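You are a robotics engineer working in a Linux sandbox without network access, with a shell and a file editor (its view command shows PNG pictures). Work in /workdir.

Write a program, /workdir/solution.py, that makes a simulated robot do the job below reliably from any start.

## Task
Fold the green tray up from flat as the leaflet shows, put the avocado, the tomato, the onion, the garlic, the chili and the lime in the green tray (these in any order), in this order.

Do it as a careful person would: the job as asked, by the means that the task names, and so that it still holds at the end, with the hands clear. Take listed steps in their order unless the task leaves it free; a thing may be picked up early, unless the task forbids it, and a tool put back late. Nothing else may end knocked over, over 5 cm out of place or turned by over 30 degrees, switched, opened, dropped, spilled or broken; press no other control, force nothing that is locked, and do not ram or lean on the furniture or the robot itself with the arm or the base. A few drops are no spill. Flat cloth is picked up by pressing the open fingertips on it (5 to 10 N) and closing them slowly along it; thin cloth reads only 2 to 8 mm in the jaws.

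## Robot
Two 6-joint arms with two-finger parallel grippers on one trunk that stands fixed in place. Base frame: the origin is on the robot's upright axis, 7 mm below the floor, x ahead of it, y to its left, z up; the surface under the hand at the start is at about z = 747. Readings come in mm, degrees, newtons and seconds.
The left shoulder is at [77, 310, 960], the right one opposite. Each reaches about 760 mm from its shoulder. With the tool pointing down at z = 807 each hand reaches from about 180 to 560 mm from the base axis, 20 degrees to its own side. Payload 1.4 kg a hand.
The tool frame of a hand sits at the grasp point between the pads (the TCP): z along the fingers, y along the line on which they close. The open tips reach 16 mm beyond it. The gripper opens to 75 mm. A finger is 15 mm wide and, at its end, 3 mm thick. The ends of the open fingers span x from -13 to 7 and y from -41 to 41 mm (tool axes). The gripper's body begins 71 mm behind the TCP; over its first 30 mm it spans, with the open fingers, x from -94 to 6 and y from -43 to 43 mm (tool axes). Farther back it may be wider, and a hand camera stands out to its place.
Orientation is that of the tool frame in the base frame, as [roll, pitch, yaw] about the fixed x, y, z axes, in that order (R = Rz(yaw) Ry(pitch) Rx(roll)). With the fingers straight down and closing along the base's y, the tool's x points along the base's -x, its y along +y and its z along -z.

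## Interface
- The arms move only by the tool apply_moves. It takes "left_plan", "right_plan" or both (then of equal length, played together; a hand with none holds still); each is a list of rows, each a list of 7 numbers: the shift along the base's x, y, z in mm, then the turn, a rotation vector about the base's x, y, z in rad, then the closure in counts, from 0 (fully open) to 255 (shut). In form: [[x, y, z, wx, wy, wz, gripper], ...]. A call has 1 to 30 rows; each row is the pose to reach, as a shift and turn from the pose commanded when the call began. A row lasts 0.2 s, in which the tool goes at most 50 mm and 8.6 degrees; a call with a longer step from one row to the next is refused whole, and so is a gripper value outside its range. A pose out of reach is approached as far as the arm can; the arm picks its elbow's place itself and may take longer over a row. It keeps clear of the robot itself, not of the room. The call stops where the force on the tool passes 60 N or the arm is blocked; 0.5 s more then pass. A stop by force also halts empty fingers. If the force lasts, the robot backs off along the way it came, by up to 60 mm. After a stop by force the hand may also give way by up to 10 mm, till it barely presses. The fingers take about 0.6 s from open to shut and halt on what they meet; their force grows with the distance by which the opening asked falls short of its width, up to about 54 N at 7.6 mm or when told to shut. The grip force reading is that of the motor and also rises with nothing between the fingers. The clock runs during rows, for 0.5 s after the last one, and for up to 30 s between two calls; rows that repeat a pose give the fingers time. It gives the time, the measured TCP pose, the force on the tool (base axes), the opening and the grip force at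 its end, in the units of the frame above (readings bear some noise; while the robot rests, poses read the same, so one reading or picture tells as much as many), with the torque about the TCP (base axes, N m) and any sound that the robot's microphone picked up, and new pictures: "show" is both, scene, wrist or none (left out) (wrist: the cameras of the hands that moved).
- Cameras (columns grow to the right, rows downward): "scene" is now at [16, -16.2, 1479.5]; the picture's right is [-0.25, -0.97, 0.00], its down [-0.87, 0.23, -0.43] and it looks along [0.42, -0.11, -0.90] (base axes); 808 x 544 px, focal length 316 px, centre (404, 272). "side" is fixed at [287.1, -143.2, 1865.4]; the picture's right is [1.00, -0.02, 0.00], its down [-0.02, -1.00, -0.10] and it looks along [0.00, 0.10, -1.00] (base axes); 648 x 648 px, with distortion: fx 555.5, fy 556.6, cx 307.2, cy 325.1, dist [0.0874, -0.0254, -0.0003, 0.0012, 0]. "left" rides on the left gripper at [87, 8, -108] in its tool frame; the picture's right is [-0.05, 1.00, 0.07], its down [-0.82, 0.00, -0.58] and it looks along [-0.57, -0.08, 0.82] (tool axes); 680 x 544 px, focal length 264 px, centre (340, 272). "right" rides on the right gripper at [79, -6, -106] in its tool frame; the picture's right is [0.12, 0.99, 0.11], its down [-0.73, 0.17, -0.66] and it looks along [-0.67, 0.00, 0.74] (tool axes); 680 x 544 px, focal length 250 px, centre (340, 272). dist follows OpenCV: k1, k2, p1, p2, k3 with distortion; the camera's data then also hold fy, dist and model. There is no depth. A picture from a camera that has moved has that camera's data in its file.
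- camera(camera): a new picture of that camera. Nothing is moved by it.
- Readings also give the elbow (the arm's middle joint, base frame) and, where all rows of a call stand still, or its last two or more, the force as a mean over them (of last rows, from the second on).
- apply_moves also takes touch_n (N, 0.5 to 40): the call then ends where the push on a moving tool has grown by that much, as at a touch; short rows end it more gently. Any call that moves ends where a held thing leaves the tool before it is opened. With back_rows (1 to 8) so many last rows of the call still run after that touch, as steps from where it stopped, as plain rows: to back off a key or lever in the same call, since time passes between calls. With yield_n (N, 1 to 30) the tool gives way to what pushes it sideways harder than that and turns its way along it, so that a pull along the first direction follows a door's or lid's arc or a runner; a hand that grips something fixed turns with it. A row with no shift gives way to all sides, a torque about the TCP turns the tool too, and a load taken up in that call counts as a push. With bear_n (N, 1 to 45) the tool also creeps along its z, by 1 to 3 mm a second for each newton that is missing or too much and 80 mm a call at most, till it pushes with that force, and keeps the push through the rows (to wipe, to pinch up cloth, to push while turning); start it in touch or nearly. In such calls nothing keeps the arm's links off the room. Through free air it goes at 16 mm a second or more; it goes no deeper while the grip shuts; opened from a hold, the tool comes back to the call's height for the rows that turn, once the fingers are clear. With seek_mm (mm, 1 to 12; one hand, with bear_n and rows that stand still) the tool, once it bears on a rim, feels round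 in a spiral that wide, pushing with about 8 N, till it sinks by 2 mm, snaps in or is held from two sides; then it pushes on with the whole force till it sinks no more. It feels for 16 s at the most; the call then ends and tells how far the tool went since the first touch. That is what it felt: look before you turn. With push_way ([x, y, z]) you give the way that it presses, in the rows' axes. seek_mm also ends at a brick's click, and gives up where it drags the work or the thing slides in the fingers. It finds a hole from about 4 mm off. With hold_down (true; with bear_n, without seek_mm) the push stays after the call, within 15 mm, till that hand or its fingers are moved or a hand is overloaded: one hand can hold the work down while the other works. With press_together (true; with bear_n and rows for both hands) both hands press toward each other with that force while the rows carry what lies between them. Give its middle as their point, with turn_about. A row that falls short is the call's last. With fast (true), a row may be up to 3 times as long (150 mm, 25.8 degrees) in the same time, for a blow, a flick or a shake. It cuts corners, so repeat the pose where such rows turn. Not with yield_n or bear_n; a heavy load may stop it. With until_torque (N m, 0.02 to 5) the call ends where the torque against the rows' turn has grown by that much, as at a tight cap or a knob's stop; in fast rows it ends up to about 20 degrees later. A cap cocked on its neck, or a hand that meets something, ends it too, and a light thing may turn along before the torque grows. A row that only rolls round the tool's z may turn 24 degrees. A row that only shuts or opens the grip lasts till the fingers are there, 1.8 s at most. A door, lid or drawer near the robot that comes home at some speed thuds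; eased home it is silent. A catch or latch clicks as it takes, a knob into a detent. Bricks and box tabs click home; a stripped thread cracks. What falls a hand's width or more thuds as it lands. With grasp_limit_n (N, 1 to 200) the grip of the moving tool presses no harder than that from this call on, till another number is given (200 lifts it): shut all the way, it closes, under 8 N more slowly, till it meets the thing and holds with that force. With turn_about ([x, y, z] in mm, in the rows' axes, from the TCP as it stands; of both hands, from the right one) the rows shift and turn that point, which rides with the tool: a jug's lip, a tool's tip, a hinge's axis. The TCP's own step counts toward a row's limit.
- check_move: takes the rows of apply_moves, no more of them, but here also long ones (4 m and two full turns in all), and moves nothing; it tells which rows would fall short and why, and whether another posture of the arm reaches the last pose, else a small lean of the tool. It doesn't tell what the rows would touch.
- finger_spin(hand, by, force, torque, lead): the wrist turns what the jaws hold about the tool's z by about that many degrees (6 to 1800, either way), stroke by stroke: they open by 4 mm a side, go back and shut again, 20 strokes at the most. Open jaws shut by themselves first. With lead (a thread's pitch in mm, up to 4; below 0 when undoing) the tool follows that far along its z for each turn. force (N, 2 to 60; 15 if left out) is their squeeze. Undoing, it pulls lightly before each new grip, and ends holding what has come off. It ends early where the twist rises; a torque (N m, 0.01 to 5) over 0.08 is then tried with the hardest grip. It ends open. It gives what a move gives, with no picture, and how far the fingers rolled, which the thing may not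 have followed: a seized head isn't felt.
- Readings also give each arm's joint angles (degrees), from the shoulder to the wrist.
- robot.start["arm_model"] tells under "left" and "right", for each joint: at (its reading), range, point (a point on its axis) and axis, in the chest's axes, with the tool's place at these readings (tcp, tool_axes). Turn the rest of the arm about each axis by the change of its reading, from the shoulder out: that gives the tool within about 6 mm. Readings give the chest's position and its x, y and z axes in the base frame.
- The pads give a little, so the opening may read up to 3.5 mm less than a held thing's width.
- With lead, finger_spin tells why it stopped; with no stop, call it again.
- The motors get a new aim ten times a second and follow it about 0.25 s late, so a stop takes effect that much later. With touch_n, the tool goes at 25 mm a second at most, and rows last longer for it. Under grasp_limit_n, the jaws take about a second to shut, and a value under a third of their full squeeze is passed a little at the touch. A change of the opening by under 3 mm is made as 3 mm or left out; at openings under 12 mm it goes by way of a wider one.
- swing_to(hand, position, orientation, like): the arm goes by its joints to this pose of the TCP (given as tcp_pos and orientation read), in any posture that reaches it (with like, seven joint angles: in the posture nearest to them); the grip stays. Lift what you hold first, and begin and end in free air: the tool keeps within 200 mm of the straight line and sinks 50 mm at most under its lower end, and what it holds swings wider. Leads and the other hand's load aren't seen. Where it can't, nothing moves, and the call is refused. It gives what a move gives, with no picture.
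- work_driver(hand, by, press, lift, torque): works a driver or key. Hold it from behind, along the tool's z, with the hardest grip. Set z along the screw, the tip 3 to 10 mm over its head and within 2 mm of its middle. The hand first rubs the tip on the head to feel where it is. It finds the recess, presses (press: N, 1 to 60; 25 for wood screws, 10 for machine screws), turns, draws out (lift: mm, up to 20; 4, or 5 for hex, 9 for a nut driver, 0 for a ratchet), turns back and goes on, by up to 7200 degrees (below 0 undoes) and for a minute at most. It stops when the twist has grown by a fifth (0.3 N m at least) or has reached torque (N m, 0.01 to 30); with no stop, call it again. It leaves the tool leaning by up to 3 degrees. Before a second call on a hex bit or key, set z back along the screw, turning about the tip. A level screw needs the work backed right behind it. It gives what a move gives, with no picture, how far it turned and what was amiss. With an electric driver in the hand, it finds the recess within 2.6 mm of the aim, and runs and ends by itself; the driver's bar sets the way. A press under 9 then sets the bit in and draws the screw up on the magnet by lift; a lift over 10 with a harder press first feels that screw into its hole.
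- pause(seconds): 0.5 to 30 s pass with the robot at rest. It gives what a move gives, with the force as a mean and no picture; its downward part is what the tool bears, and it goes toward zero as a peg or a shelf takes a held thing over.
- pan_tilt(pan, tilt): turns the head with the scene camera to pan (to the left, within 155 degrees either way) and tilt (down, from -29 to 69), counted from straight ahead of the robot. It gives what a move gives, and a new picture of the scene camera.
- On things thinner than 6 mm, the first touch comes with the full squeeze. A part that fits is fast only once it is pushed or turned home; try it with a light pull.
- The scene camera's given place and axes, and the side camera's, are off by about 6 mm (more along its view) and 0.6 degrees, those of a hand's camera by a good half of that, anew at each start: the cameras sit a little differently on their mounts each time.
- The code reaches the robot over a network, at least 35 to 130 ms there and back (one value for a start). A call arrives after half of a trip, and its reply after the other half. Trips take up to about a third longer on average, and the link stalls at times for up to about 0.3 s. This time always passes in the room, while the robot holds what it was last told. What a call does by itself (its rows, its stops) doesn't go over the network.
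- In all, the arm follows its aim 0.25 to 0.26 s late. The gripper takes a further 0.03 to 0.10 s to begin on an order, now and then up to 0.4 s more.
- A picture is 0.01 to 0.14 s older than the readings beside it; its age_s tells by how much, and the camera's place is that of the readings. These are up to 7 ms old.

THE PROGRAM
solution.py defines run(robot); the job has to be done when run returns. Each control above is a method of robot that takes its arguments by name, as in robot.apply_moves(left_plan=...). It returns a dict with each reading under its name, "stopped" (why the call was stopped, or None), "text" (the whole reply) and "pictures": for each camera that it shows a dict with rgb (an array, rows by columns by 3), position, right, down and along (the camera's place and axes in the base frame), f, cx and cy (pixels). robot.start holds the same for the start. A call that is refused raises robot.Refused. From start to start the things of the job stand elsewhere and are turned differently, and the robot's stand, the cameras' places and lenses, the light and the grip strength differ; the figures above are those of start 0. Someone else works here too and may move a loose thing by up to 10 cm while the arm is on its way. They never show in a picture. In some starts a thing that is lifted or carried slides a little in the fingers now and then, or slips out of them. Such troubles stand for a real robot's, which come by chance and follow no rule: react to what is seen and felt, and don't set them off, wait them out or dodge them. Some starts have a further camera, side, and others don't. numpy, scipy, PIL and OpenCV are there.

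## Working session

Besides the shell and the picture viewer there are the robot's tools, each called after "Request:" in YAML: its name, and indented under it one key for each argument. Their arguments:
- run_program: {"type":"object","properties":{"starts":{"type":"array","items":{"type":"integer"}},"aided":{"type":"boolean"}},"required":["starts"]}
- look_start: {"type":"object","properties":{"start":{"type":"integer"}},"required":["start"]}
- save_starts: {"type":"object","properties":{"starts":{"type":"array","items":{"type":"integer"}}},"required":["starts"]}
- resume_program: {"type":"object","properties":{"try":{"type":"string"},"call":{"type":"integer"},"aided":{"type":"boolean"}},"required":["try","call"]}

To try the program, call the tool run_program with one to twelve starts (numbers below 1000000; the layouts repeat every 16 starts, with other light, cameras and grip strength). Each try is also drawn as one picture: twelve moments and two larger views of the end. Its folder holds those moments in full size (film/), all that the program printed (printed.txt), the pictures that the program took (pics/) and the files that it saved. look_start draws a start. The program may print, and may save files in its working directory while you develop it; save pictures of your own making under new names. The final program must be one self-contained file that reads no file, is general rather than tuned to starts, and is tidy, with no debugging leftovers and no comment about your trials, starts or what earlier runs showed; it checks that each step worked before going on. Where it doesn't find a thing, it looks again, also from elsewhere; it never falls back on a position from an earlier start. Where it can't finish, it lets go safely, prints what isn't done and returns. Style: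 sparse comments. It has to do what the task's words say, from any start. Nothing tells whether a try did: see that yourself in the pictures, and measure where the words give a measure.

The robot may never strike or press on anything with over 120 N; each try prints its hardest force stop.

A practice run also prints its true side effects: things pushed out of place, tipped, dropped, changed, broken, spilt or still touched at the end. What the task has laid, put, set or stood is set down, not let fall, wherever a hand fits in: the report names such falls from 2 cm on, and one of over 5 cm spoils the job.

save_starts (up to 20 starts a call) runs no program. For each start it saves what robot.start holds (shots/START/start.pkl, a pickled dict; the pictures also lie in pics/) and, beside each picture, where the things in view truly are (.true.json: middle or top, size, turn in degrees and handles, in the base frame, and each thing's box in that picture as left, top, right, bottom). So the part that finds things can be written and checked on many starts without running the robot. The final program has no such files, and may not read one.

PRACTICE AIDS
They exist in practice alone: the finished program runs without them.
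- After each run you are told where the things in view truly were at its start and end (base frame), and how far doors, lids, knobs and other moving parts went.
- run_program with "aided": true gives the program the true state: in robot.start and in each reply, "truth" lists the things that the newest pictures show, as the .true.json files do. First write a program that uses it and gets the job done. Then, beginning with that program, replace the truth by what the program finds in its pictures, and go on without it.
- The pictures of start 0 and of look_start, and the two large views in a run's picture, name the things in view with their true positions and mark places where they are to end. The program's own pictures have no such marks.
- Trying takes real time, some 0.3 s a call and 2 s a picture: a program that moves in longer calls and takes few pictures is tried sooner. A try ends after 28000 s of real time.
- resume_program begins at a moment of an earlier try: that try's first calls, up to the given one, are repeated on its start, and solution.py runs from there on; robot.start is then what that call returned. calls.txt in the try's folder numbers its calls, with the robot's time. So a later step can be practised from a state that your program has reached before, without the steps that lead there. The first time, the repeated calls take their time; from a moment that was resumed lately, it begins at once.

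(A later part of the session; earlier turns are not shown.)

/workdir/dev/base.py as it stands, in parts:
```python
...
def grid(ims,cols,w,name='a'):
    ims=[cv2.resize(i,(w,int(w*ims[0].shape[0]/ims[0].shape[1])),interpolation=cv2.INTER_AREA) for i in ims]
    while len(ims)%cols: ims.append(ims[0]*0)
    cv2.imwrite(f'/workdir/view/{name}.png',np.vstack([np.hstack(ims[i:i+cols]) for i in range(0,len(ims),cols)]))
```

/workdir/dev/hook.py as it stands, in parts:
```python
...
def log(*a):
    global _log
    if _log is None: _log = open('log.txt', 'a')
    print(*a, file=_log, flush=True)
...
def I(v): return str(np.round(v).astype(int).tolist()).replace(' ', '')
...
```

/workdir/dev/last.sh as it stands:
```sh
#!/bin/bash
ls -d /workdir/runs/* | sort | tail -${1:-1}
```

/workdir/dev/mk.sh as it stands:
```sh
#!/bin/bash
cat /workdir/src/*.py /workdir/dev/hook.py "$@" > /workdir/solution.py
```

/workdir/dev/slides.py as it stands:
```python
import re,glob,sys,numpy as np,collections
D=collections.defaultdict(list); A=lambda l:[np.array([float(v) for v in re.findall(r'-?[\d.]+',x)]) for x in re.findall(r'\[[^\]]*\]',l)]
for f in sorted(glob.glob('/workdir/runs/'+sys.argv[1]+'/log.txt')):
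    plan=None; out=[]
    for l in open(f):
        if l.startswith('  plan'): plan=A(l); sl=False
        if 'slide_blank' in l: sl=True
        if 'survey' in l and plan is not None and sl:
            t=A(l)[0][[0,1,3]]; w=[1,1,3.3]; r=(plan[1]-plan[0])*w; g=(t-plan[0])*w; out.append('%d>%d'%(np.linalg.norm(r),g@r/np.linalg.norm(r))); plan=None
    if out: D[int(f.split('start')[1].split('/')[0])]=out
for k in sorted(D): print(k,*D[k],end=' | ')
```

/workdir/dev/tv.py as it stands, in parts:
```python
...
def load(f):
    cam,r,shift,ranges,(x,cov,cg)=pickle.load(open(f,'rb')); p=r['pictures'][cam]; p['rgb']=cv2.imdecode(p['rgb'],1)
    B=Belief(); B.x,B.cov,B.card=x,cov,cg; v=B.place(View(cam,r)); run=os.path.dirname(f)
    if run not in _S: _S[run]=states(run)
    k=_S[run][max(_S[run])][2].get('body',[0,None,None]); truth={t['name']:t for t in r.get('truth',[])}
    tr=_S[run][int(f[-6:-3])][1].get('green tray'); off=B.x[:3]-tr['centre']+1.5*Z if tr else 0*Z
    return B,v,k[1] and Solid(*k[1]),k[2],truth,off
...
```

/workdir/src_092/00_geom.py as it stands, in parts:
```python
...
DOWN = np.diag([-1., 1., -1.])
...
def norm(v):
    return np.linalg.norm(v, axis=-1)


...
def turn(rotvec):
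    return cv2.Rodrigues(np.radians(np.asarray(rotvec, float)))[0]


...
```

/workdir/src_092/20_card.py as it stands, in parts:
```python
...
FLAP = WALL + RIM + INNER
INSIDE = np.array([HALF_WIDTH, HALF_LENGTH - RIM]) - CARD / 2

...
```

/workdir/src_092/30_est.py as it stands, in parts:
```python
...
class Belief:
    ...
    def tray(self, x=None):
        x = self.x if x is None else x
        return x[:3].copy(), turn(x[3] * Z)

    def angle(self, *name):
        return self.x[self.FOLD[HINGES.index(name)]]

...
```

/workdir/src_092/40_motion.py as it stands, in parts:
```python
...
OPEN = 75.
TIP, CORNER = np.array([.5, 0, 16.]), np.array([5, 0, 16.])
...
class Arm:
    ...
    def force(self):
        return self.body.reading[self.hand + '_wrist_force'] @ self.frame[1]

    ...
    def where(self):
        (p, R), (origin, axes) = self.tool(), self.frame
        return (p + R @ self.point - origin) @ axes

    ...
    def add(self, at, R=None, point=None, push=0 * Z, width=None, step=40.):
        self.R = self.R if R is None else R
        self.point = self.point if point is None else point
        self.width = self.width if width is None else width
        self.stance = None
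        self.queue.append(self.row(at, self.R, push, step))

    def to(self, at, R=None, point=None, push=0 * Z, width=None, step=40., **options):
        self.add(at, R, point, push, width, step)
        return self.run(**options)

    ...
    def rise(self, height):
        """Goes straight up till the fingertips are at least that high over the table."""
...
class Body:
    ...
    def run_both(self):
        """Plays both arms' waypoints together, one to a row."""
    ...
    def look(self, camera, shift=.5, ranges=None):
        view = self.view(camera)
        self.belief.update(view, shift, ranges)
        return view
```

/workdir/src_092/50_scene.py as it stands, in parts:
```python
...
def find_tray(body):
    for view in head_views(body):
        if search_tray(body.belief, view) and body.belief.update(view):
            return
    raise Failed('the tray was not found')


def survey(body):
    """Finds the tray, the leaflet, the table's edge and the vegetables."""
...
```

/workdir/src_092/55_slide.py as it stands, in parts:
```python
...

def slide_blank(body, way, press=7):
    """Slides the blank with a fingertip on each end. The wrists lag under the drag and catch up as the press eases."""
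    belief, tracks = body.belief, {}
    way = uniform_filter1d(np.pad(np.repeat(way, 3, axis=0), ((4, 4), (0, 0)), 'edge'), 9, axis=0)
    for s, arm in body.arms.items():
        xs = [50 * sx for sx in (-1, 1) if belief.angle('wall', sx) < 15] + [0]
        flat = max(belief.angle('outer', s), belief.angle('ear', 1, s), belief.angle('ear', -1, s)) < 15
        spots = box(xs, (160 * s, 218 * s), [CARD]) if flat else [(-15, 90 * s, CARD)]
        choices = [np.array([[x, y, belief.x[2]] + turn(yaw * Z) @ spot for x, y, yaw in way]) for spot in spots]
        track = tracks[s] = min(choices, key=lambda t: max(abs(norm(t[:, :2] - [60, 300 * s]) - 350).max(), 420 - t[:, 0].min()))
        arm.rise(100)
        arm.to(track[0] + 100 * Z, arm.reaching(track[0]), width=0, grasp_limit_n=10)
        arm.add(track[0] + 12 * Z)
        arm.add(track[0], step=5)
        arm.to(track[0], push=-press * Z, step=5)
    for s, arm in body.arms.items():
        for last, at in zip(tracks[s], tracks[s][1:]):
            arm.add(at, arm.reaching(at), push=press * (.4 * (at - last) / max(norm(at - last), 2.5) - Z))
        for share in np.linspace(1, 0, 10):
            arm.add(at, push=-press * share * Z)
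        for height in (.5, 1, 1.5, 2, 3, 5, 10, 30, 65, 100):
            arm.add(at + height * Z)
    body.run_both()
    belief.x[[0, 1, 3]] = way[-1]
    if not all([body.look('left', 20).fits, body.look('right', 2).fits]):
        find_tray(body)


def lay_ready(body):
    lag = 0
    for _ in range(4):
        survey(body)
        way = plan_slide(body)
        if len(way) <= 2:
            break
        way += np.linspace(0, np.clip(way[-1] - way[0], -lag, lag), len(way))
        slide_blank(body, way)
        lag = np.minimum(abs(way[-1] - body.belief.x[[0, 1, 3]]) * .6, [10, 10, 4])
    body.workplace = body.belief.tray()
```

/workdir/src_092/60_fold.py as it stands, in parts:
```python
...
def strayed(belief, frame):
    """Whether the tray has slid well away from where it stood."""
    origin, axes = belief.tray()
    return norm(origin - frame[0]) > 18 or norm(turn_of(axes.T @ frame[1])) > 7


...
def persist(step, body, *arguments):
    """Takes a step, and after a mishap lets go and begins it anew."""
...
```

Request:
resume_program:
  try: "092_start47"
  call: 38
  aided: true

```text
start 47: the program ran to its end; ended at 146 s after 85 calls; force stops 0; side effects: none; picture: runs/095_start47/film.png
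truly, at the start (base frame, mm): green tray middle [415.0, 62.0, 745.0], turned -89.0 degrees; avocado middle [569.0, 375.0, 771.0], turned -21.0 degrees; green tray inside top [419.0, 62.0, 747.0], turned -89.0 degrees; tomato middle [578.0, -247.0, 766.0], turned -123.0 degrees; onion middle [697.0, -250.0, 773.0], turned 178.0 degrees; garlic middle [438.0, -262.0, 765.0], turned 50.0 degrees; chili middle [428.0, 408.0, 754.0], turned 21.0 degrees; lime middle [435.0, 533.0, 767.0], turned 8.0 degrees; green tray left outer wall middle [413.0, 222.0, 745.0], turned to 0.0 degrees (shut 90.0, open 0.0); green tray left wall top middle [413.0, 252.0, 745.0], turned to 0.0 degrees (shut 90.0, open 0.0); green tray left front ear middle [301.0, 230.0, 745.0], turned to 0.0 degrees (shut 90.0, open 0.0); green tray left inner wall middle [412.0, 282.0, 745.0], turned to 0.0 degrees (shut 90.0, open 0.0); green tray front wall middle [302.0, 61.0, 745.0], turned to 0.0 degrees (shut 90.0, open 0.0); green tray left back ear middle [525.0, 233.0, 745.0], turned to 0.0 degrees (shut 90.0, open 0.0); green tray back wall middle [528.0, 64.0, 745.0], turned to 0.0 degrees (shut 90.0, open 0.0); green tray right outer wall middle [417.0, -98.0, 745.0], turned to 0.0 degrees (shut 90.0, open 0.0)
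truly, at the end (base frame, mm): green tray middle [400.0, 28.0, 745.0], turned -87.0 degrees; avocado middle [569.0, 375.0, 771.0], turned -21.0 degrees; green tray inside top [404.0, 29.0, 747.0], turned -87.0 degrees; tomato middle [578.0, -247.0, 766.0], turned -123.0 degrees; onion middle [697.0, -250.0, 773.0], turned 178.0 degrees; garlic middle [438.0, -262.0, 765.0], turned 50.0 degrees; chili middle [428.0, 408.0, 754.0], turned 21.0 degrees; lime middle [435.0, 533.0, 767.0], turned 8.0 degrees; green tray left outer wall middle [392.0, 188.0, 745.0], turned to 0.0 degrees (shut 90.0, open 0.0); green tray right outer wall middle [408.0, -131.0, 745.0], turned to 0.1 degrees (shut 90.0, open 0.0); green tray left wall top middle [391.0, 218.0, 745.0], turned to 0.0 degrees (shut 90.0, open 0.0); green tray right wall top middle [410.0, -161.0, 745.0], turned to 0.0 degrees (shut 90.0, open 0.0); green tray right front ear middle [297.0, -146.0, 745.0], turned to 0.1 degrees (shut 90.0, open 0.0); green tray left front ear middle [280.0, 192.0, 745.0], turned to 0.0 degrees (shut 90.0, open 0.0); green tray left inner wall middle [389.0, 247.0, 745.0], turned to 0.0 degrees (shut 90.0, open 0.0); green tray right inner wall middle [411.0, -191.0, 746.0], turned to 0.0 degrees (shut 90.0, open 0.0)
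truly, parts that move: green tray left outer wall turns from 90 (shut) to 0 (open) degrees: 0 at the start, 0 to 0 on the way, 0 at the end; green tray left wall top turns from 90 (shut) to 0 (open) degrees: 0 at the start, 0 to 0 on the way, 0 at the end; green tray left front ear turns from 90 (shut) to 0 (open) degrees: 0 at the start, 0 to 0 on the way, 0 at the end; green tray left inner wall turns from 90 (shut) to 0 (open) degrees: 0 at the start, 0 to 0 on the way, 0 at the end; green tray front wall turns from 90 (shut) to 0 (open) degrees: 0 at the start, 0 to 0 on the way, 0 at the end; green tray left back ear turns from 90 (shut) to 0 (open) degrees: 0 at the start, 0 to 0 on the way, 0 at the end; green tray back wall turns from 90 (shut) to 0 (open) degrees: 0 at the start, 0 to 0 on the way, 0 at the end; green tray right outer wall turns from 90 (shut) to 0 (open) degrees: 0 at the start, 0 to 0.1 on the way, 0.1 at the end
```

```bash
cd /workdir && R=$(dev/last.sh 1); grep -v "~trial" $R/log.txt | cut -c1-220; python3 - <<EOF
exec(open('/workdir/dev/base.py').read())
ims=[]
for f in sorted(glob.glob('$R/view*.pk')):
    cam,r,*_=pickle.load(open(f,'rb')); ims.append(cv2.resize(cv2.imdecode(r['pictures'][cam]['rgb'],1)[190:370,220:460,::-1],None,fx=2,fy=2))
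grid(ims,5,280)
EOF
```

```text
-x [1,-1,1]F[1,0,1] [0,0,2]F[-2,-1,4] | [2,2,0]F[-1,-1,4] [2,-2,3]F[2,3,6] | [3,-1,2]F[9,0,8] [1,0,5]F[9,-1,13] | mid[0,0,0] moved [-26,0,-1]
+x [1,0,3]F[1,1,6] [1,-1,2]F[-1,-2,4] | [2,2,4]F[1,-1,12] [2,-2,3]F[-1,1,6] | [20,7,4]F[-4,-1,6] [27,-10,2]F[-5,-2,3] | mid[3,0,1] moved [3,0,0]
-y [1,0,1]F[0,0,1] [2,0,1]F[0,0,0] | [1,1,1]F[0,-1,5] [2,-2,-1]F[-1,1,4] | [-1,-31,0]F[-2,2,2] [4,-31,1]F[1,5,5] | mid[-3,-29,2] moved [-3,-35,2]
-x [1,0,1]F[0,1,0] [1,0,0]F[-1,-1,1] | [3,2,1]F[2,-3,4] [0,-3,-1]F[-2,1,2] | [0,-1,2]F[8,2,13] [-2,1,1]F[8,-2,9] | mid[-1,-1,0] moved [-26,-1,0]
+x [1,1,1]F[-1,2,0] [1,0,0]F[-1,0,2] | [1,1,1]F[2,-1,6] [1,-3,0]F[1,0,4] | [38,3,1]F[-3,0,1] [39,-3,-1]F[-4,-1,3] | mid[37,2,1] moved [37,2,1]
```

View /workdir/view/a.png

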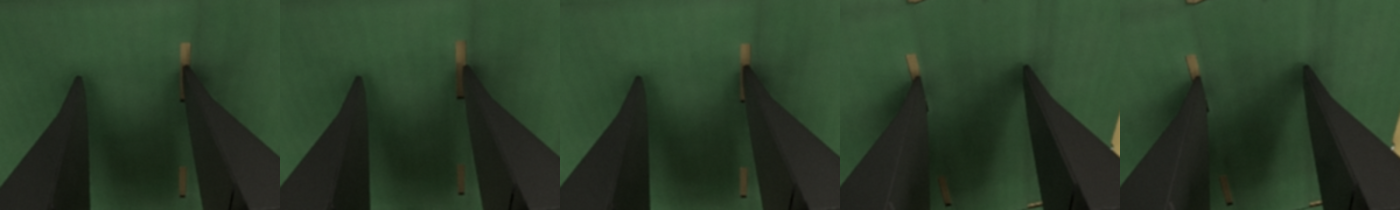

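```bash
cd /workdir && python3 - <<'EOF'
p='/workdir/src/55_slide.py'; s=open(p).read()
a=s.index("def slide_blank("); b=s.index("def lay_ready(")
s=s[:a]+'''def feel_for_slot(arm, at, across):
    """Taps beside a slot, then to and fro over it till the fingertip sinks deeper."""
    levels = []
    for shift in (-9, 0, -2, 2, -4, 4):
        spot = at + shift * across
        arm.to(spot + 9 * Z, step=8)
        arm.to(spot + (spot - arm.where()) @ across * across, push=-4 * Z, step=3)
        levels.append(arm.where()[2])
        if levels[0] - levels[-1] > 1.5:
            return
        arm.add(spot + 6 * Z, step=8)
    arm.to(at, push=-4 * Z, step=3)


def slide_blank(body, way, press=4):
    """Slides the blank with a fingertip of each hand in a slot, or on its floor once the slots are built over."""
    belief, tracks, frame = body.belief, {}, body.belief.tray()
    way = uniform_filter1d(np.pad(np.repeat(way, 3, axis=0), ((4, 4), (0, 0)), 'edge'), 9, axis=0)

    def posture(arm, at, yaw):
        pitch = max(np.clip((at[0] - 290) / 3, 0, 16), (norm((at - arm.shoulder)[:2]) - 435) / 4)
        return turn(yaw * Z) @ turn(10 * arm.side * X) @ turn(-pitch * Y) @ DOWN

    for s, arm in body.arms.items():
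        flat = max(belief.angle('outer', s), belief.angle('ear', 1, s), belief.angle('ear', -1, s)) < 8
        spots = [SLOT * [sx, s, 0] for sx in (-1, 1) if sx < 0 or belief.angle('wall', 1) < 15] if flat else [(-15, 90 * s, 0)]
        choices = [(spot, np.array([[x, y, belief.x[2]] + turn(yaw * Z) @ spot for x, y, yaw in way])) for spot in spots]
        spot, track = min(choices, key=lambda c: max(abs(norm((c[1] - arm.shoulder)[:, :2]) - 350).max(), 420 - c[1][:, 0].min()))
        arm.rise(100)
        arm.to(track[0] + 100 * Z, posture(arm, track[0], way[0, 2]), CORNER - flat * s * (OPEN + 3) / 2 * Y, width=flat * OPEN, grasp_limit_n=200)
        arm.to(track[0] + 62 * Z)
        if not body.look(arm.hand, 3).fits or strayed(belief, frame):
            return
        origin, axes = belief.tray()
        tracks[arm] = track - track[0] + origin + axes @ spot
        if flat:
            feel_for_slot(arm, tracks[arm][0], s * axes[:, 1])
        else:
            arm.to(tracks[arm][0], push=-press * Z, step=6)
    for arm, track in tracks.items():
        for last, at, yaw in zip(track, track[1:], way[1:, 2]):
            hold = 2 * arm.side * turn(yaw * Z)[:, 1] - press * Z
            arm.add(at, posture(arm, at, yaw), push=hold + .6 * press * (at - last) / max(norm(at - last), 2.5))
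        for share in np.linspace(1, 0, 10):  # the wrists lag under the drag and catch up as the press eases
            arm.add(at, push=share * hold)
        for height in (.5, 1, 1.5, 2, 3, 4, 6, 10, 30, 65, 100):
            arm.add(at + height * Z)
    body.run_both()
    belief.x[[0, 1, 3]] = way[-1]
    if not all([body.look('left', 20).fits, body.look('right', 2).fits]):
        find_tray(body)


'''+s[b:]
open(p,'w').write(s)
p='/workdir/src/20_card.py'; s=open(p).read()
s=s.replace("INSIDE = np.array(","SLOT = np.array([46.3, 126.5, 0])\nINSIDE = np.array(")
open(p,'w').write(s)
EOF
cat > dev/e47.py <<'EOF'
_ffs=feel_for_slot
def feel_for_slot(arm,at,across):
    n=arm.body.n; _ffs(arm,at,across); log('  slot',(arm.body.n-n)//2,I(arm.where()-at),I(arm.force()))
def run(robot):
    body=Body(robot); find_tray(body)
    for arm in body.arms.values(): persist(calibrate,body,arm)
    persist(raise_wall,body,1); body.stage='the rest'; lay_ready(body); survey(body)
EOF
dev/mk.sh dev/e47.py
```

```text
(no output)
```

Request:
run_program:
  starts: [47,13,11,4]
  aided: true

```text
start 47: the program ran to its end; ended at 262 s after 151 calls; force stops 0; side effects: none; picture: runs/096_start47/film.png
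truly, at the start (base frame, mm): green tray middle [415.0, 62.0, 745.0], turned -89.0 degrees; avocado middle [569.0, 375.0, 771.0], turned -21.0 degrees; green tray inside top [419.0, 62.0, 747.0], turned -89.0 degrees; tomato middle [578.0, -247.0, 766.0], turned -123.0 degrees; onion middle [697.0, -250.0, 773.0], turned 178.0 degrees; garlic middle [438.0, -262.0, 765.0], turned 50.0 degrees; chili middle [428.0, 408.0, 754.0], turned 21.0 degrees; lime middle [435.0, 533.0, 767.0], turned 8.0 degrees; green tray left outer wall middle [413.0, 222.0, 745.0], turned to 0.0 degrees (shut 90.0, open 0.0); green tray left wall top middle [413.0, 252.0, 745.0], turned to 0.0 degrees (shut 90.0, open 0.0); green tray left front ear middle [301.0, 230.0, 745.0], turned to 0.0 degrees (shut 90.0, open 0.0); green tray left inner wall middle [412.0, 282.0, 745.0], turned to 0.0 degrees (shut 90.0, open 0.0); green tray front wall middle [302.0, 61.0, 745.0], turned to 0.0 degrees (shut 90.0, open 0.0); green tray left back ear middle [525.0, 233.0, 745.0], turned to 0.0 degrees (shut 90.0, open 0.0); green tray back wall middle [528.0, 64.0, 745.0], turned to 0.0 degrees (shut 90.0, open 0.0); green tray right outer wall middle [417.0, -98.0, 745.0], turned to 0.0 degrees (shut 90.0, open 0.0)
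truly, at the end (base frame, mm): green tray middle [378.0, 74.0, 745.0], turned -86.0 degrees; avocado middle [569.0, 375.0, 771.0], turned -21.0 degrees; green tray inside top [382.0, 75.0, 747.0], turned -86.0 degrees; tomato middle [578.0, -247.0, 766.0], turned -123.0 degrees; onion middle [697.0, -250.0, 773.0], turned 178.0 degrees; garlic middle [438.0, -262.0, 765.0], turned 50.0 degrees; chili middle [428.0, 408.0, 754.0], turned 21.0 degrees; lime middle [435.0, 533.0, 767.0], turned 8.0 degrees; green tray left inner wall middle [362.0, 293.0, 745.0], turned to -0.0 degrees (shut 90.0, open 0.0); green tray left wall top middle [364.0, 264.0, 745.0], turned to -0.0 degrees (shut 90.0, open 0.0); green tray left front ear middle [254.0, 235.0, 746.0], turned to 0.0 degrees (shut 90.0, open 0.0); green tray left outer wall middle [366.0, 234.0, 745.0], turned to 0.1 degrees (shut 90.0, open 0.0); green tray left back ear middle [461.0, 249.0, 770.0], turned to -11.6 degrees (shut 90.0, open 0.0); green tray right inner wall middle [394.0, -144.0, 745.0], turned to -0.0 degrees (shut 90.0, open 0.0); green tray right wall top middle [392.0, -115.0, 745.0], turned to -0.0 degrees (shut 90.0, open 0.0); green tray right front ear middle [279.0, -102.0, 746.0], turned to 0.0 degrees (shut 90.0, open 0.0)
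truly, parts that move: green tray left outer wall turns from 90 (shut) to 0 (open) degrees: 0 at the start, 0 to 0.2 on the way, 0.1 at the end; green tray left wall top turns from 90 (shut) to 0 (open) degrees: 0 at the start, 0 to 0 on the way, -0 at the end; green tray left front ear turns from 90 (shut) to 0 (open) degrees: 0 at the start, 0 to 0 on the way, 0 at the end; green tray left inner wall turns from 90 (shut) to 0 (open) degrees: 0 at the start, 0 to 0 on the way, -0 at the end; green tray front wall turns from 90 (shut) to 0 (open) degrees: 0 at the start, 0 to 1.4 on the way, 1.3 at the end; green tray left back ear turns from 90 (shut) to 0 (open) degrees: 0 at the start, -26.4 to 0 on the way, -11.6 at the end; green tray back wall turns from 90 (shut) to 0 (open) degrees: 0 at the start, 0 to 145.7 on the way, 86.4 at the end; green tray right outer wall turns from 90 (shut) to 0 (open) degrees: 0 at the start, 0 to 0.1 on the way, 0.1 at the end

start 13: the program ran to its end; ended at 324 s after 183 calls; force stops 0; side effects: none; picture: runs/096_start13/film.png
truly, at the start (base frame, mm): green tray middle [356.0, -64.0, 733.0], turned -75.0 degrees; avocado middle [565.0, 387.0, 757.0], turned -79.0 degrees; green tray inside top [360.0, -63.0, 735.0], turned -75.0 degrees; tomato middle [612.0, -229.0, 752.0], turned -96.0 degrees; onion middle [676.0, -391.0, 757.0], turned -106.0 degrees; garlic middle [535.0, -364.0, 753.0], turned -22.0 degrees; chili middle [292.0, 532.0, 741.0], turned 180.0 degrees; lime middle [435.0, 381.0, 755.0], turned -15.0 degrees; green tray right front ear middle [292.0, -257.0, 733.0], turned to 0.0 degrees (shut 90.0, open 0.0); green tray right inner wall middle [413.0, -276.0, 733.0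], turned to 0.0 degrees (shut 90.0, open 0.0); green tray right wall top middle [405.0, -248.0, 733.0], turned to 0.0 degrees (shut 90.0, open 0.0); green tray right outer wall middle [397.0, -219.0, 733.0], turned to 0.0 degrees (shut 90.0, open 0.0); green tray left inner wall middle [299.0, 148.0, 733.0], turned to 0.0 degrees (shut 90.0, open 0.0); green tray right back ear middle [508.0, -199.0, 733.0], turned to 0.0 degrees (shut 90.0, open 0.0); green tray left wall top middle [307.0, 119.0, 733.0], turned to 0.0 degrees (shut 90.0, open 0.0); green tray front wall middle [246.0, -94.0, 733.0], turned to 0.0 degrees (shut 90.0, open 0.0)
truly, at the end (base frame, mm): green tray middle [366.0, -100.0, 733.0], turned -89.0 degrees; avocado middle [565.0, 387.0, 757.0], turned -79.0 degrees; green tray inside top [370.0, -100.0, 735.0], turned -89.0 degrees; tomato middle [612.0, -229.0, 752.0], turned -96.0 degrees; onion middle [676.0, -391.0, 757.0], turned -106.0 degrees; garlic middle [535.0, -364.0, 753.0], turned -22.0 degrees; chili middle [292.0, 532.0, 741.0], turned 180.0 degrees; lime middle [435.0, 381.0, 755.0], turned -15.0 degrees; green tray right inner wall middle [368.0, -319.0, 733.0], turned to 0.0 degrees (shut 90.0, open 0.0); green tray right wall top middle [368.0, -290.0, 733.0], turned to 0.0 degrees (shut 90.0, open 0.0); green tray right front ear middle [256.0, -270.0, 733.0], turned to 0.0 degrees (shut 90.0, open 0.0); green tray right outer wall middle [368.0, -260.0, 733.0], turned to 0.0 degrees (shut 90.0, open 0.0); green tray right back ear middle [464.0, -267.0, 758.0], turned to -12.8 degrees (shut 90.0, open 0.0); green tray left inner wall middle [363.0, 119.0, 733.0], turned to 0.0 degrees (shut 90.0, open 0.0); green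 tray front wall middle [253.0, -101.0, 733.0], turned to 0.0 degrees (shut 90.0, open 0.0); green tray left wall top middle [364.0, 90.0, 733.0], turned to -0.0 degrees (shut 90.0, open 0.0)
truly, parts that move: green tray right front ear turns from 90 (shut) to 0 (open) degrees: 0 at the start, 0 to 0 on the way, 0 at the end; green tray right inner wall turns from 90 (shut) to 0 (open) degrees: 0 at the start, 0 to 0 on the way, 0 at the end; green tray right wall top turns from 90 (shut) to 0 (open) degrees: 0 at the start, 0 to 0 on the way, 0 at the end; green tray right outer wall turns from 90 (shut) to 0 (open) degrees: 0 at the start, 0 to 0 on the way, 0 at the end; green tray left inner wall turns from 90 (shut) to 0 (open) degrees: 0 at the start, 0 to 0 on the way, 0 at the end; green tray right back ear turns from 90 (shut) to 0 (open) degrees: 0 at the start, -27.9 to 0 on the way, -12.8 at the end; green tray left wall top turns from 90 (shut) to 0 (open) degrees: 0 at the start, 0 to 0 on the way, -0 at the end; green tray front wall turns from 90 (shut) to 0 (open) degrees: 0 at the start, 0 to 0 on the way, 0 at the end

start 11: the program ran to its end; ended at 343 s after 192 calls; force stops 0; side effects: none; picture: runs/096_start11/film.png
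truly, at the start (base frame, mm): green tray middle [491.0, -193.0, 741.0], turned -112.0 degrees; avocado middle [617.0, 340.0, 766.0], turned -32.0 degrees; green tray inside top [495.0, -195.0, 743.0], turned -112.0 degrees; tomato middle [658.0, -465.0, 759.0], turned -143.0 degrees; onion middle [430.0, -574.0, 765.0], turned -21.0 degrees; garlic middle [320.0, -458.0, 761.0], turned -77.0 degrees; chili middle [595.0, 117.0, 750.0], turned -97.0 degrees; lime middle [513.0, 175.0, 763.0], turned -7.0 degrees; green tray right front ear middle [323.0, -307.0, 741.0], turned to 0.0 degrees (shut 90.0, open 0.0); green tray front wall middle [386.0, -150.0, 741.0], turned to 0.0 degrees (shut 90.0, open 0.0); green tray right outer wall middle [430.0, -341.0, 741.0], turned to 0.0 degrees (shut 90.0, open 0.0); green tray right wall top middle [419.0, -369.0, 741.0], turned to 0.0 degrees (shut 90.0, open 0.0); green tray right inner wall middle [407.0, -396.0, 741.0], turned to 0.0 degrees (shut 90.0, open 0.0); green tray right back ear middle [530.0, -392.0, 741.0], turned to 0.0 degrees (shut 90.0, open 0.0); green tray left front ear middle [452.0, 6.0, 741.0], turned to 0.0 degrees (shut 90.0, open 0.0); green tray back wall middle [595.0, -236.0, 741.0], turned to 0.0 degrees (shut 90.0, open 0.0)
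truly, at the end (base frame, mm): green tray middle [400.0, -112.0, 741.0], turned -84.0 degrees; avocado middle [617.0, 340.0, 766.0], turned -32.0 degrees; green tray inside top [404.0, -112.0, 743.0], turned -84.0 degrees; tomato middle [658.0, -465.0, 759.0], turned -143.0 degrees; onion middle [430.0, -574.0, 765.0], turned -21.0 degrees; garlic middle [320.0, -458.0, 761.0], turned -77.0 degrees; chili middle [595.0, 117.0, 750.0], turned -97.0 degrees; lime middle [513.0, 175.0, 763.0], turned -7.0 degrees; green tray right front ear middle [308.0, -293.0, 741.0], turned to 0.0 degrees (shut 90.0, open 0.0); green tray right inner wall middle [425.0, -330.0, 741.0], turned to 0.0 degrees (shut 90.0, open 0.0); green tray right wall top middle [421.0, -301.0, 741.0], turned to 0.0 degrees (shut 90.0, open 0.0); green tray right outer wall middle [418.0, -271.0, 741.0], turned to 0.0 degrees (shut 90.0, open 0.0); green tray right back ear middle [513.0, -269.0, 766.0], turned to -9.0 degrees (shut 90.0, open 0.0); green tray front wall middle [288.0, -125.0, 741.0], turned to 0.0 degrees (shut 90.0, open 0.0); green tray left inner wall middle [375.0, 105.0, 741.0], turned to -0.0 degrees (shut 90.0, open 0.0)
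truly, parts that move: green tray right front ear turns from 90 (shut) to 0 (open) degrees: 0 at the start, 0 to 0.1 on the way, 0 at the end; green tray front wall turns from 90 (shut) to 0 (open) degrees: 0 at the start, 0 to 0 on the way, 0 at the end; green tray right outer wall turns from 90 (shut) to 0 (open) degrees: 0 at the start, 0 to 0.2 on the way, 0 at the end; green tray right wall top turns from 90 (shut) to 0 (open) degrees: 0 at the start, 0 to 0 on the way, 0 at the end; green tray right inner wall turns from 90 (shut) to 0 (open) degrees: 0 at the start, 0 to 0 on the way, 0 at the end; green tray right back ear turns from 90 (shut) to 0 (open) degrees: 0 at the start, -22 to 0.2 on the way, -9 at the end; green tray left front ear turns from 90 (shut) to 0 (open) degrees: 0 at the start, -0.1 to 0 on the way, -0.1 at the end; green tray back wall turns from 90 (shut) to 0 (open) degrees: 0 at the start, 0 to 144.1 on the way, 84.9 at the end

start 4: the program ran to its end; ended at 224 s after 125 calls; force stops 0; side effects: none; picture: runs/096_start4/film.png
truly, at the start (base frame, mm): green tray middle [331.0, 140.0, 746.0], turned -53.0 degrees; avocado middle [529.0, 498.0, 771.0], turned 78.0 degrees; green tray inside top [335.0, 142.0, 748.0], turned -53.0 degrees; tomato middle [549.0, -182.0, 764.0], turned -92.0 degrees; onion middle [644.0, -305.0, 772.0], turned 61.0 degrees; garlic middle [343.0, -215.0, 766.0], turned -149.0 degrees; chili middle [297.0, 494.0, 756.0], turned 114.0 degrees; lime middle [399.0, 489.0, 768.0], turned -35.0 degrees; green tray right front ear middle [342.0, -63.0, 746.0], turned to 0.0 degrees (shut 90.0, open 0.0); green tray front wall middle [240.0, 72.0, 746.0], turned to 0.0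 degrees (shut 90.0, open 0.0); green tray right outer wall middle [427.0, 11.0, 746.0], turned to 0.0 degrees (shut 90.0, open 0.0); green tray right wall top middle [444.0, -13.0, 746.0], turned to 0.0 degrees (shut 90.0, open 0.0); green tray right inner wall middle [462.0, -37.0, 746.0], turned to 0.0 degrees (shut 90.0, open 0.0); green tray left inner wall middle [201.0, 316.0, 746.0], turned to 0.0 degrees (shut 90.0, open 0.0); green tray left back ear middle [320.0, 342.0, 746.0], turned to 0.0 degrees (shut 90.0, open 0.0); green tray left wall top middle [218.0, 292.0, 746.0], turned to 0.0 degrees (shut 90.0, open 0.0)
truly, at the end (base frame, mm): green tray middle [368.0, 75.0, 746.0], turned -83.0 degrees; avocado middle [529.0, 498.0, 771.0], turned 78.0 degrees; green tray inside top [372.0, 75.0, 748.0], turned -83.0 degrees; tomato middle [549.0, -182.0, 764.0], turned -92.0 degrees; onion middle [644.0, -305.0, 772.0], turned 61.0 degrees; garlic middle [343.0, -215.0, 766.0], turned -149.0 degrees; chili middle [297.0, 494.0, 756.0], turned 114.0 degrees; lime middle [399.0, 489.0, 768.0], turned -35.0 degrees; green tray left inner wall middle [342.0, 292.0, 746.0], turned to 0.0 degrees (shut 90.0, open 0.0); green tray left wall top middle [345.0, 263.0, 746.0], turned to -0.0 degrees (shut 90.0, open 0.0); green tray left back ear middle [442.0, 254.0, 771.0], turned to -8.6 degrees (shut 90.0, open 0.0); green tray left outer wall middle [349.0, 234.0, 746.0], turned to 0.0 degrees (shut 90.0, open 0.0); green tray left front ear middle [237.0, 229.0, 746.0], turned to 0.1 degrees (shut 90.0, open 0.0); green tray right inner wall middle [395.0, -143.0, 746.0], turned to 0.0 degrees (shut 90.0, open 0.0); green tray right front ear middle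 [278.0, -107.0, 746.0], turned to 0.0 degrees (shut 90.0, open 0.0); green tray right wall top middle [391.0, -114.0, 746.0], turned to 0.0 degrees (shut 90.0, open 0.0)
truly, parts that move: green tray right front ear turns from 90 (shut) to 0 (open) degrees: 0 at the start, 0 to 0 on the way, 0 at the end; green tray front wall turns from 90 (shut) to 0 (open) degrees: 0 at the start, 0 to 0.2 on the way, 0.2 at the end; green tray right outer wall turns from 90 (shut) to 0 (open) degrees: 0 at the start, 0 to 0.2 on the way, 0 at the end; green tray right wall top turns from 90 (shut) to 0 (open) degrees: 0 at the start, 0 to 0 on the way, 0 at the end; green tray right inner wall turns from 90 (shut) to 0 (open) degrees: 0 at the start, 0 to 0 on the way, 0 at the end; green tray left inner wall turns from 90 (shut) to 0 (open) degrees: 0 at the start, 0 to 0 on the way, 0 at the end; green tray left back ear turns from 90 (shut) to 0 (open) degrees: 0 at the start, -21.1 to 0.2 on the way, -8.6 at the end; green tray left wall top turns from 90 (shut) to 0 (open) degrees: 0 at the start, 0 to 0 on the way, -0 at the end
```

```bash
cd /workdir && python3 dev/slides.py '096*'; echo; for r in runs/096*; do echo $r; grep "slot\|SAY\|OOR" $r/log.txt | cut -c1-110 | tr '\n' ';'; echo; done
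```

```text
4 127>122 27>18 | 11 130>106 26>34 81>71 18>16 | 13 45>29 19>14 38>20 26>16 | 47 48>32 18>12 | 
runs/096_start11
  #11 left hand OOR: row 3 (row 3: the arm can't take that pose from this posture; short by 11.0 mm and 5.0 de;  slot 6 [0,4,8] [-2,1,12];  slot 2 [-1,1,2] [0,0,9];  slot 5 [-3,-1,-1] [0,0,3];  slot 2 [-4,0,0] [-2,0,6];  slot 3 [-3,1,-1] [-2,4,3];  slot 2 [-3,0,1] [-1,0,7];  slot 5 [-1,-3,0] [-2,2,2];  slot 2 [-2,-1,1] [-1,-1,9];
runs/096_start13
  slot 2 [-2,1,-1] [-1,2,2];  slot 2 [-1,0,1] [1,1,7];  slot 2 [-2,1,0] [-1,1,5];  slot 2 [-2,-1,0] [-1,1,5];  slot 2 [1,1,-1] [-2,1,4];  slot 2 [0,-1,0] [0,0,3];  slot 2 [1,1,-1] [1,0,5];  slot 2 [-1,0,1] [0,1,9];
runs/096_start4
  slot 2 [1,2,0] [-1,1,8];  slot 2 [-2,-3,-1] [-2,-1,3];  slot 2 [3,1,0] [1,0,5];  slot 2 [-1,-1,0] [0,0,1];
runs/096_start47
  slot 2 [-1,0,3] [-1,0,8];  slot 2 [-1,-1,1] [0,0,5];  slot 2 [-4,2,2] [-3,1,8];  slot 3 [-2,1,0] [-1,0,5];
```

```bash
cd /workdir && wc -l src/*.py && cat src/55_slide.py && cat src/90_run.py
```

```text
   87 src/00_geom.py
   73 src/10_arm.py
   81 src/20_card.py
  317 src/30_est.py
  203 src/40_motion.py
  270 src/50_scene.py
  131 src/55_slide.py
  303 src/60_fold.py
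  299 src/70_pick.py
   13 src/90_run.py
 1777 total
# ---------------------------------------------------------------- laying the blank ready

def calibrate(body, arm):
    """Looks at the flat blank from several postures, which shows how far the arm's readings are off."""
    belief, s = body.belief, arm.side
    for along, height, yaw, lean in ((90, 110, 0, (0, 0)), (20, 70, 0, (-15, -20)), (130, 70, 20, (15, 15)), (0, 70, 50, (-25, 0)),
                                     (110, 80, 90, (15, -10)), (20, 60, 90, (0, 25)), (60, 40, 90, (-20, 0))):
        origin, axes = belief.tray()
        at = origin + axes @ [np.clip(370 - origin[0], -85, 0), s * along, height]
        R = turn([s * lean[0], lean[1], 0]) @ turn(-s * yaw * Z) @ DOWN
        for _ in range(8):
            if arm.use(WORLD).joints(at, R)[1] > 6:
                arm.to(at, R, width=0)
                belief.sight_fingertips(body.look(arm.hand, .05))
                break
            at = at + 25 * unit([160 - at[0], 300 * s - at[1], 0]) + 4 * Z
    arm.park()


def plan_slide(body):
    """A way (rows of x, y, yaw) past the other things to where both arms can fold the blank."""
    pitch, half = np.array([8, 10, 2.5]), np.array([20, 20, 24])
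    poses = body.belief.x[[0, 1, 3]] + (np.stack(np.indices(2 * half + 1), -1) - half) * pitch
    middle, spin = poses @ [1, 1j, 0], np.exp(1j * poses[..., 2] * RAD)

    def placed(x, y):
        at = middle + spin * (x + 1j * y)
        return np.stack([at.real, at.imag, np.full(at.shape, body.belief.x[2])], -1)

    def overlap(point, radius, areas):
        at = (point @ [1, 1j, 0] - middle) / spin
        beyond = [np.stack([abs(at.real) - x, abs(at.imag) - y], -1) for x, y in areas]
        return np.maximum(radius - np.min([norm(np.maximum(b, 0)) + np.minimum(b.max(-1), 0) for b in beyond], axis=0), 0)

    blank, work = ((140, 212), (88, 246)), ((144, 216), (92, 250), (30, 276), (168, 110))
    toll, crowding = np.zeros(middle.shape), []
    for thing in body.things.values():
        ends = [thing.centre + (thing.extent(way) - thing.radii[1]) * way for way in (thing.axes[:, 0], -thing.axes[:, 0])]
        toll += np.max([overlap(end, thing.radii[1] + 8, blank) for end in ends], axis=0) ** 2 / 20
        crowding.append(np.max([overlap(end, thing.radii[1] + 12, work) for end in ends], axis=0))
    if body.leaflet:
        foot = np.linspace(*body.leaflet.points[[0, 2]], 18)
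        toll += np.max([overlap(point, 25, blank) for point in foot], axis=0) ** 2 / 4
    inward, edge = body.table_edge
    overhang = np.max([edge - placed(-HALF_WIDTH, y) @ inward for y in (-100, 100)], axis=0)
    wall, ear, floor = ([norm((placed(x, s * y) - [60, 300 * s, 0])[..., :2]) for s in (1, -1)] for x, y in ((140, 90), (120, 193), (45, 115)))
    if body.stage == 'far wall':
        faults = [overhang - 28, np.min(wall, axis=0) - 462, 2 * (348 - poses[..., 0])]
    else:
        faults = [overhang + 10, np.max(ear, axis=0) - 485, np.max(floor, axis=0) - 485, 2 * (384 - poses[..., 0]), *crowding]
    faults += [1.5 * (abs(poses[..., 2]) - 3), poses[..., 0] - 400]
    steps = norm(np.stack(np.indices((3, 3, 3)), -1) - 1) * 4
    cost = np.full(toll.shape, 1e9)
    cost[tuple(half)] = 0
    for _ in range(40):
        cost = np.minimum(cost, grey_erosion(cost, structure=-steps, mode='nearest') + toll)
    total = cost + toll + sum(np.maximum(fault, 0) ** 2 for fault in faults)
    cells = [np.add(np.unravel_index(total[1:-1, 1:-1, 1:-1].argmin(), 2 * half - 1), 1)]
    cost = np.pad(cost, 1, constant_values=np.inf)
    while (cells[-1] != half).any():
        around = cost[tuple(slice(i, i + 3) for i in cells[-1])] + np.where(steps, steps, np.inf)
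        cells.append(cells[-1] + np.unravel_index(around.argmin(), around.shape) - 1)
    return np.array([poses[tuple(cell)] for cell in cells[::-1]])


def feel_for_slot(arm, at, across):
    """Taps beside a slot, then to and fro over it till the fingertip sinks deeper."""
    levels = []
    for shift in (-9, 0, -2, 2, -4, 4):
        spot = at + shift * across
        arm.to(spot + 9 * Z, step=8)
        arm.to(spot + (spot - arm.where()) @ across * across, push=-4 * Z, step=3)
        levels.append(arm.where()[2])
        if levels[0] - levels[-1] > 1.5:
            return
        arm.add(spot + 6 * Z, step=8)
    arm.to(at, push=-4 * Z, step=3)


def slide_blank(body, way, press=4):
    """Slides the blank with a fingertip of each hand in a slot, or on its floor once the slots are built over."""
    belief, tracks, frame = body.belief, {}, body.belief.tray()
    way = uniform_filter1d(np.pad(np.repeat(way, 3, axis=0), ((4, 4), (0, 0)), 'edge'), 9, axis=0)

    def posture(arm, at, yaw):
        pitch = max(np.clip((at[0] - 290) / 3, 0, 16), (norm((at - arm.shoulder)[:2]) - 435) / 4)
        return turn(yaw * Z) @ turn(10 * arm.side * X) @ turn(-pitch * Y) @ DOWN

    for s, arm in body.arms.items():
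        flat = max(belief.angle('outer', s), belief.angle('ear', 1, s), belief.angle('ear', -1, s)) < 8
        spots = [SLOT * [sx, s, 0] for sx in (-1, 1) if sx < 0 or belief.angle('wall', 1) < 15] if flat else [(-15, 90 * s, 0)]
        choices = [(spot, np.array([[x, y, belief.x[2]] + turn(yaw * Z) @ spot for x, y, yaw in way])) for spot in spots]
        spot, track = min(choices, key=lambda c: max(abs(norm((c[1] - arm.shoulder)[:, :2]) - 350).max(), 420 - c[1][:, 0].min()))
        arm.rise(100)
        arm.to(track[0] + 100 * Z, posture(arm, track[0], way[0, 2]), CORNER - flat * s * (OPEN + 3) / 2 * Y, width=flat * OPEN, grasp_limit_n=200)
        arm.to(track[0] + 62 * Z)
        if not body.look(arm.hand, 3).fits or strayed(belief, frame):
            return
        origin, axes = belief.tray()
        tracks[arm] = track - track[0] + origin + axes @ spot
        if flat:
            feel_for_slot(arm, tracks[arm][0], s * axes[:, 1])
        else:
            arm.to(tracks[arm][0], push=-press * Z, step=6)
    for arm, track in tracks.items():
        for last, at, yaw in zip(track, track[1:], way[1:, 2]):
            hold = 2 * arm.side * turn(yaw * Z)[:, 1] - press * Z
            arm.add(at, posture(arm, at, yaw), push=hold + .6 * press * (at - last) / max(norm(at - last), 2.5))
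        for share in np.linspace(1, 0, 10):  # the wrists lag under the drag and catch up as the press eases
            arm.add(at, push=share * hold)
        for height in (.5, 1, 1.5, 2, 3, 4, 6, 10, 30, 65, 100):
            arm.add(at + height * Z)
    body.run_both()
    belief.x[[0, 1, 3]] = way[-1]
    if not all([body.look('left', 20).fits, body.look('right', 2).fits]):
        find_tray(body)


def lay_ready(body):
    lag = 0
    for _ in range(4):
        survey(body)
        way = plan_slide(body)
        if len(way) <= 2:
            break
        way += np.linspace(0, np.clip(way[-1] - way[0], -lag, lag), len(way))
        slide_blank(body, way)
        lag = np.minimum(abs(way[-1] - body.belief.x[[0, 1, 3]]) * .6, [10, 10, 4])
    body.workplace = body.belief.tray()


def run(robot):
    body = Body(robot)
    try:
        fold_tray(body)
        persist(pack, body)
    except Exception as trouble:
        print('Stopped: %s.' % trouble)
    try:
        body.let_go()
    except Exception as trouble:
        print('The hands may not be clear: %s.' % trouble)
    undone = ['folding the tray'] * (not body.belief.finished) + ['packing the ' + name for name in KINDS if name not in body.packed]
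    print('Not done: %s.' % ', '.join(undone) if undone else 'The tray is folded and packed.')
```

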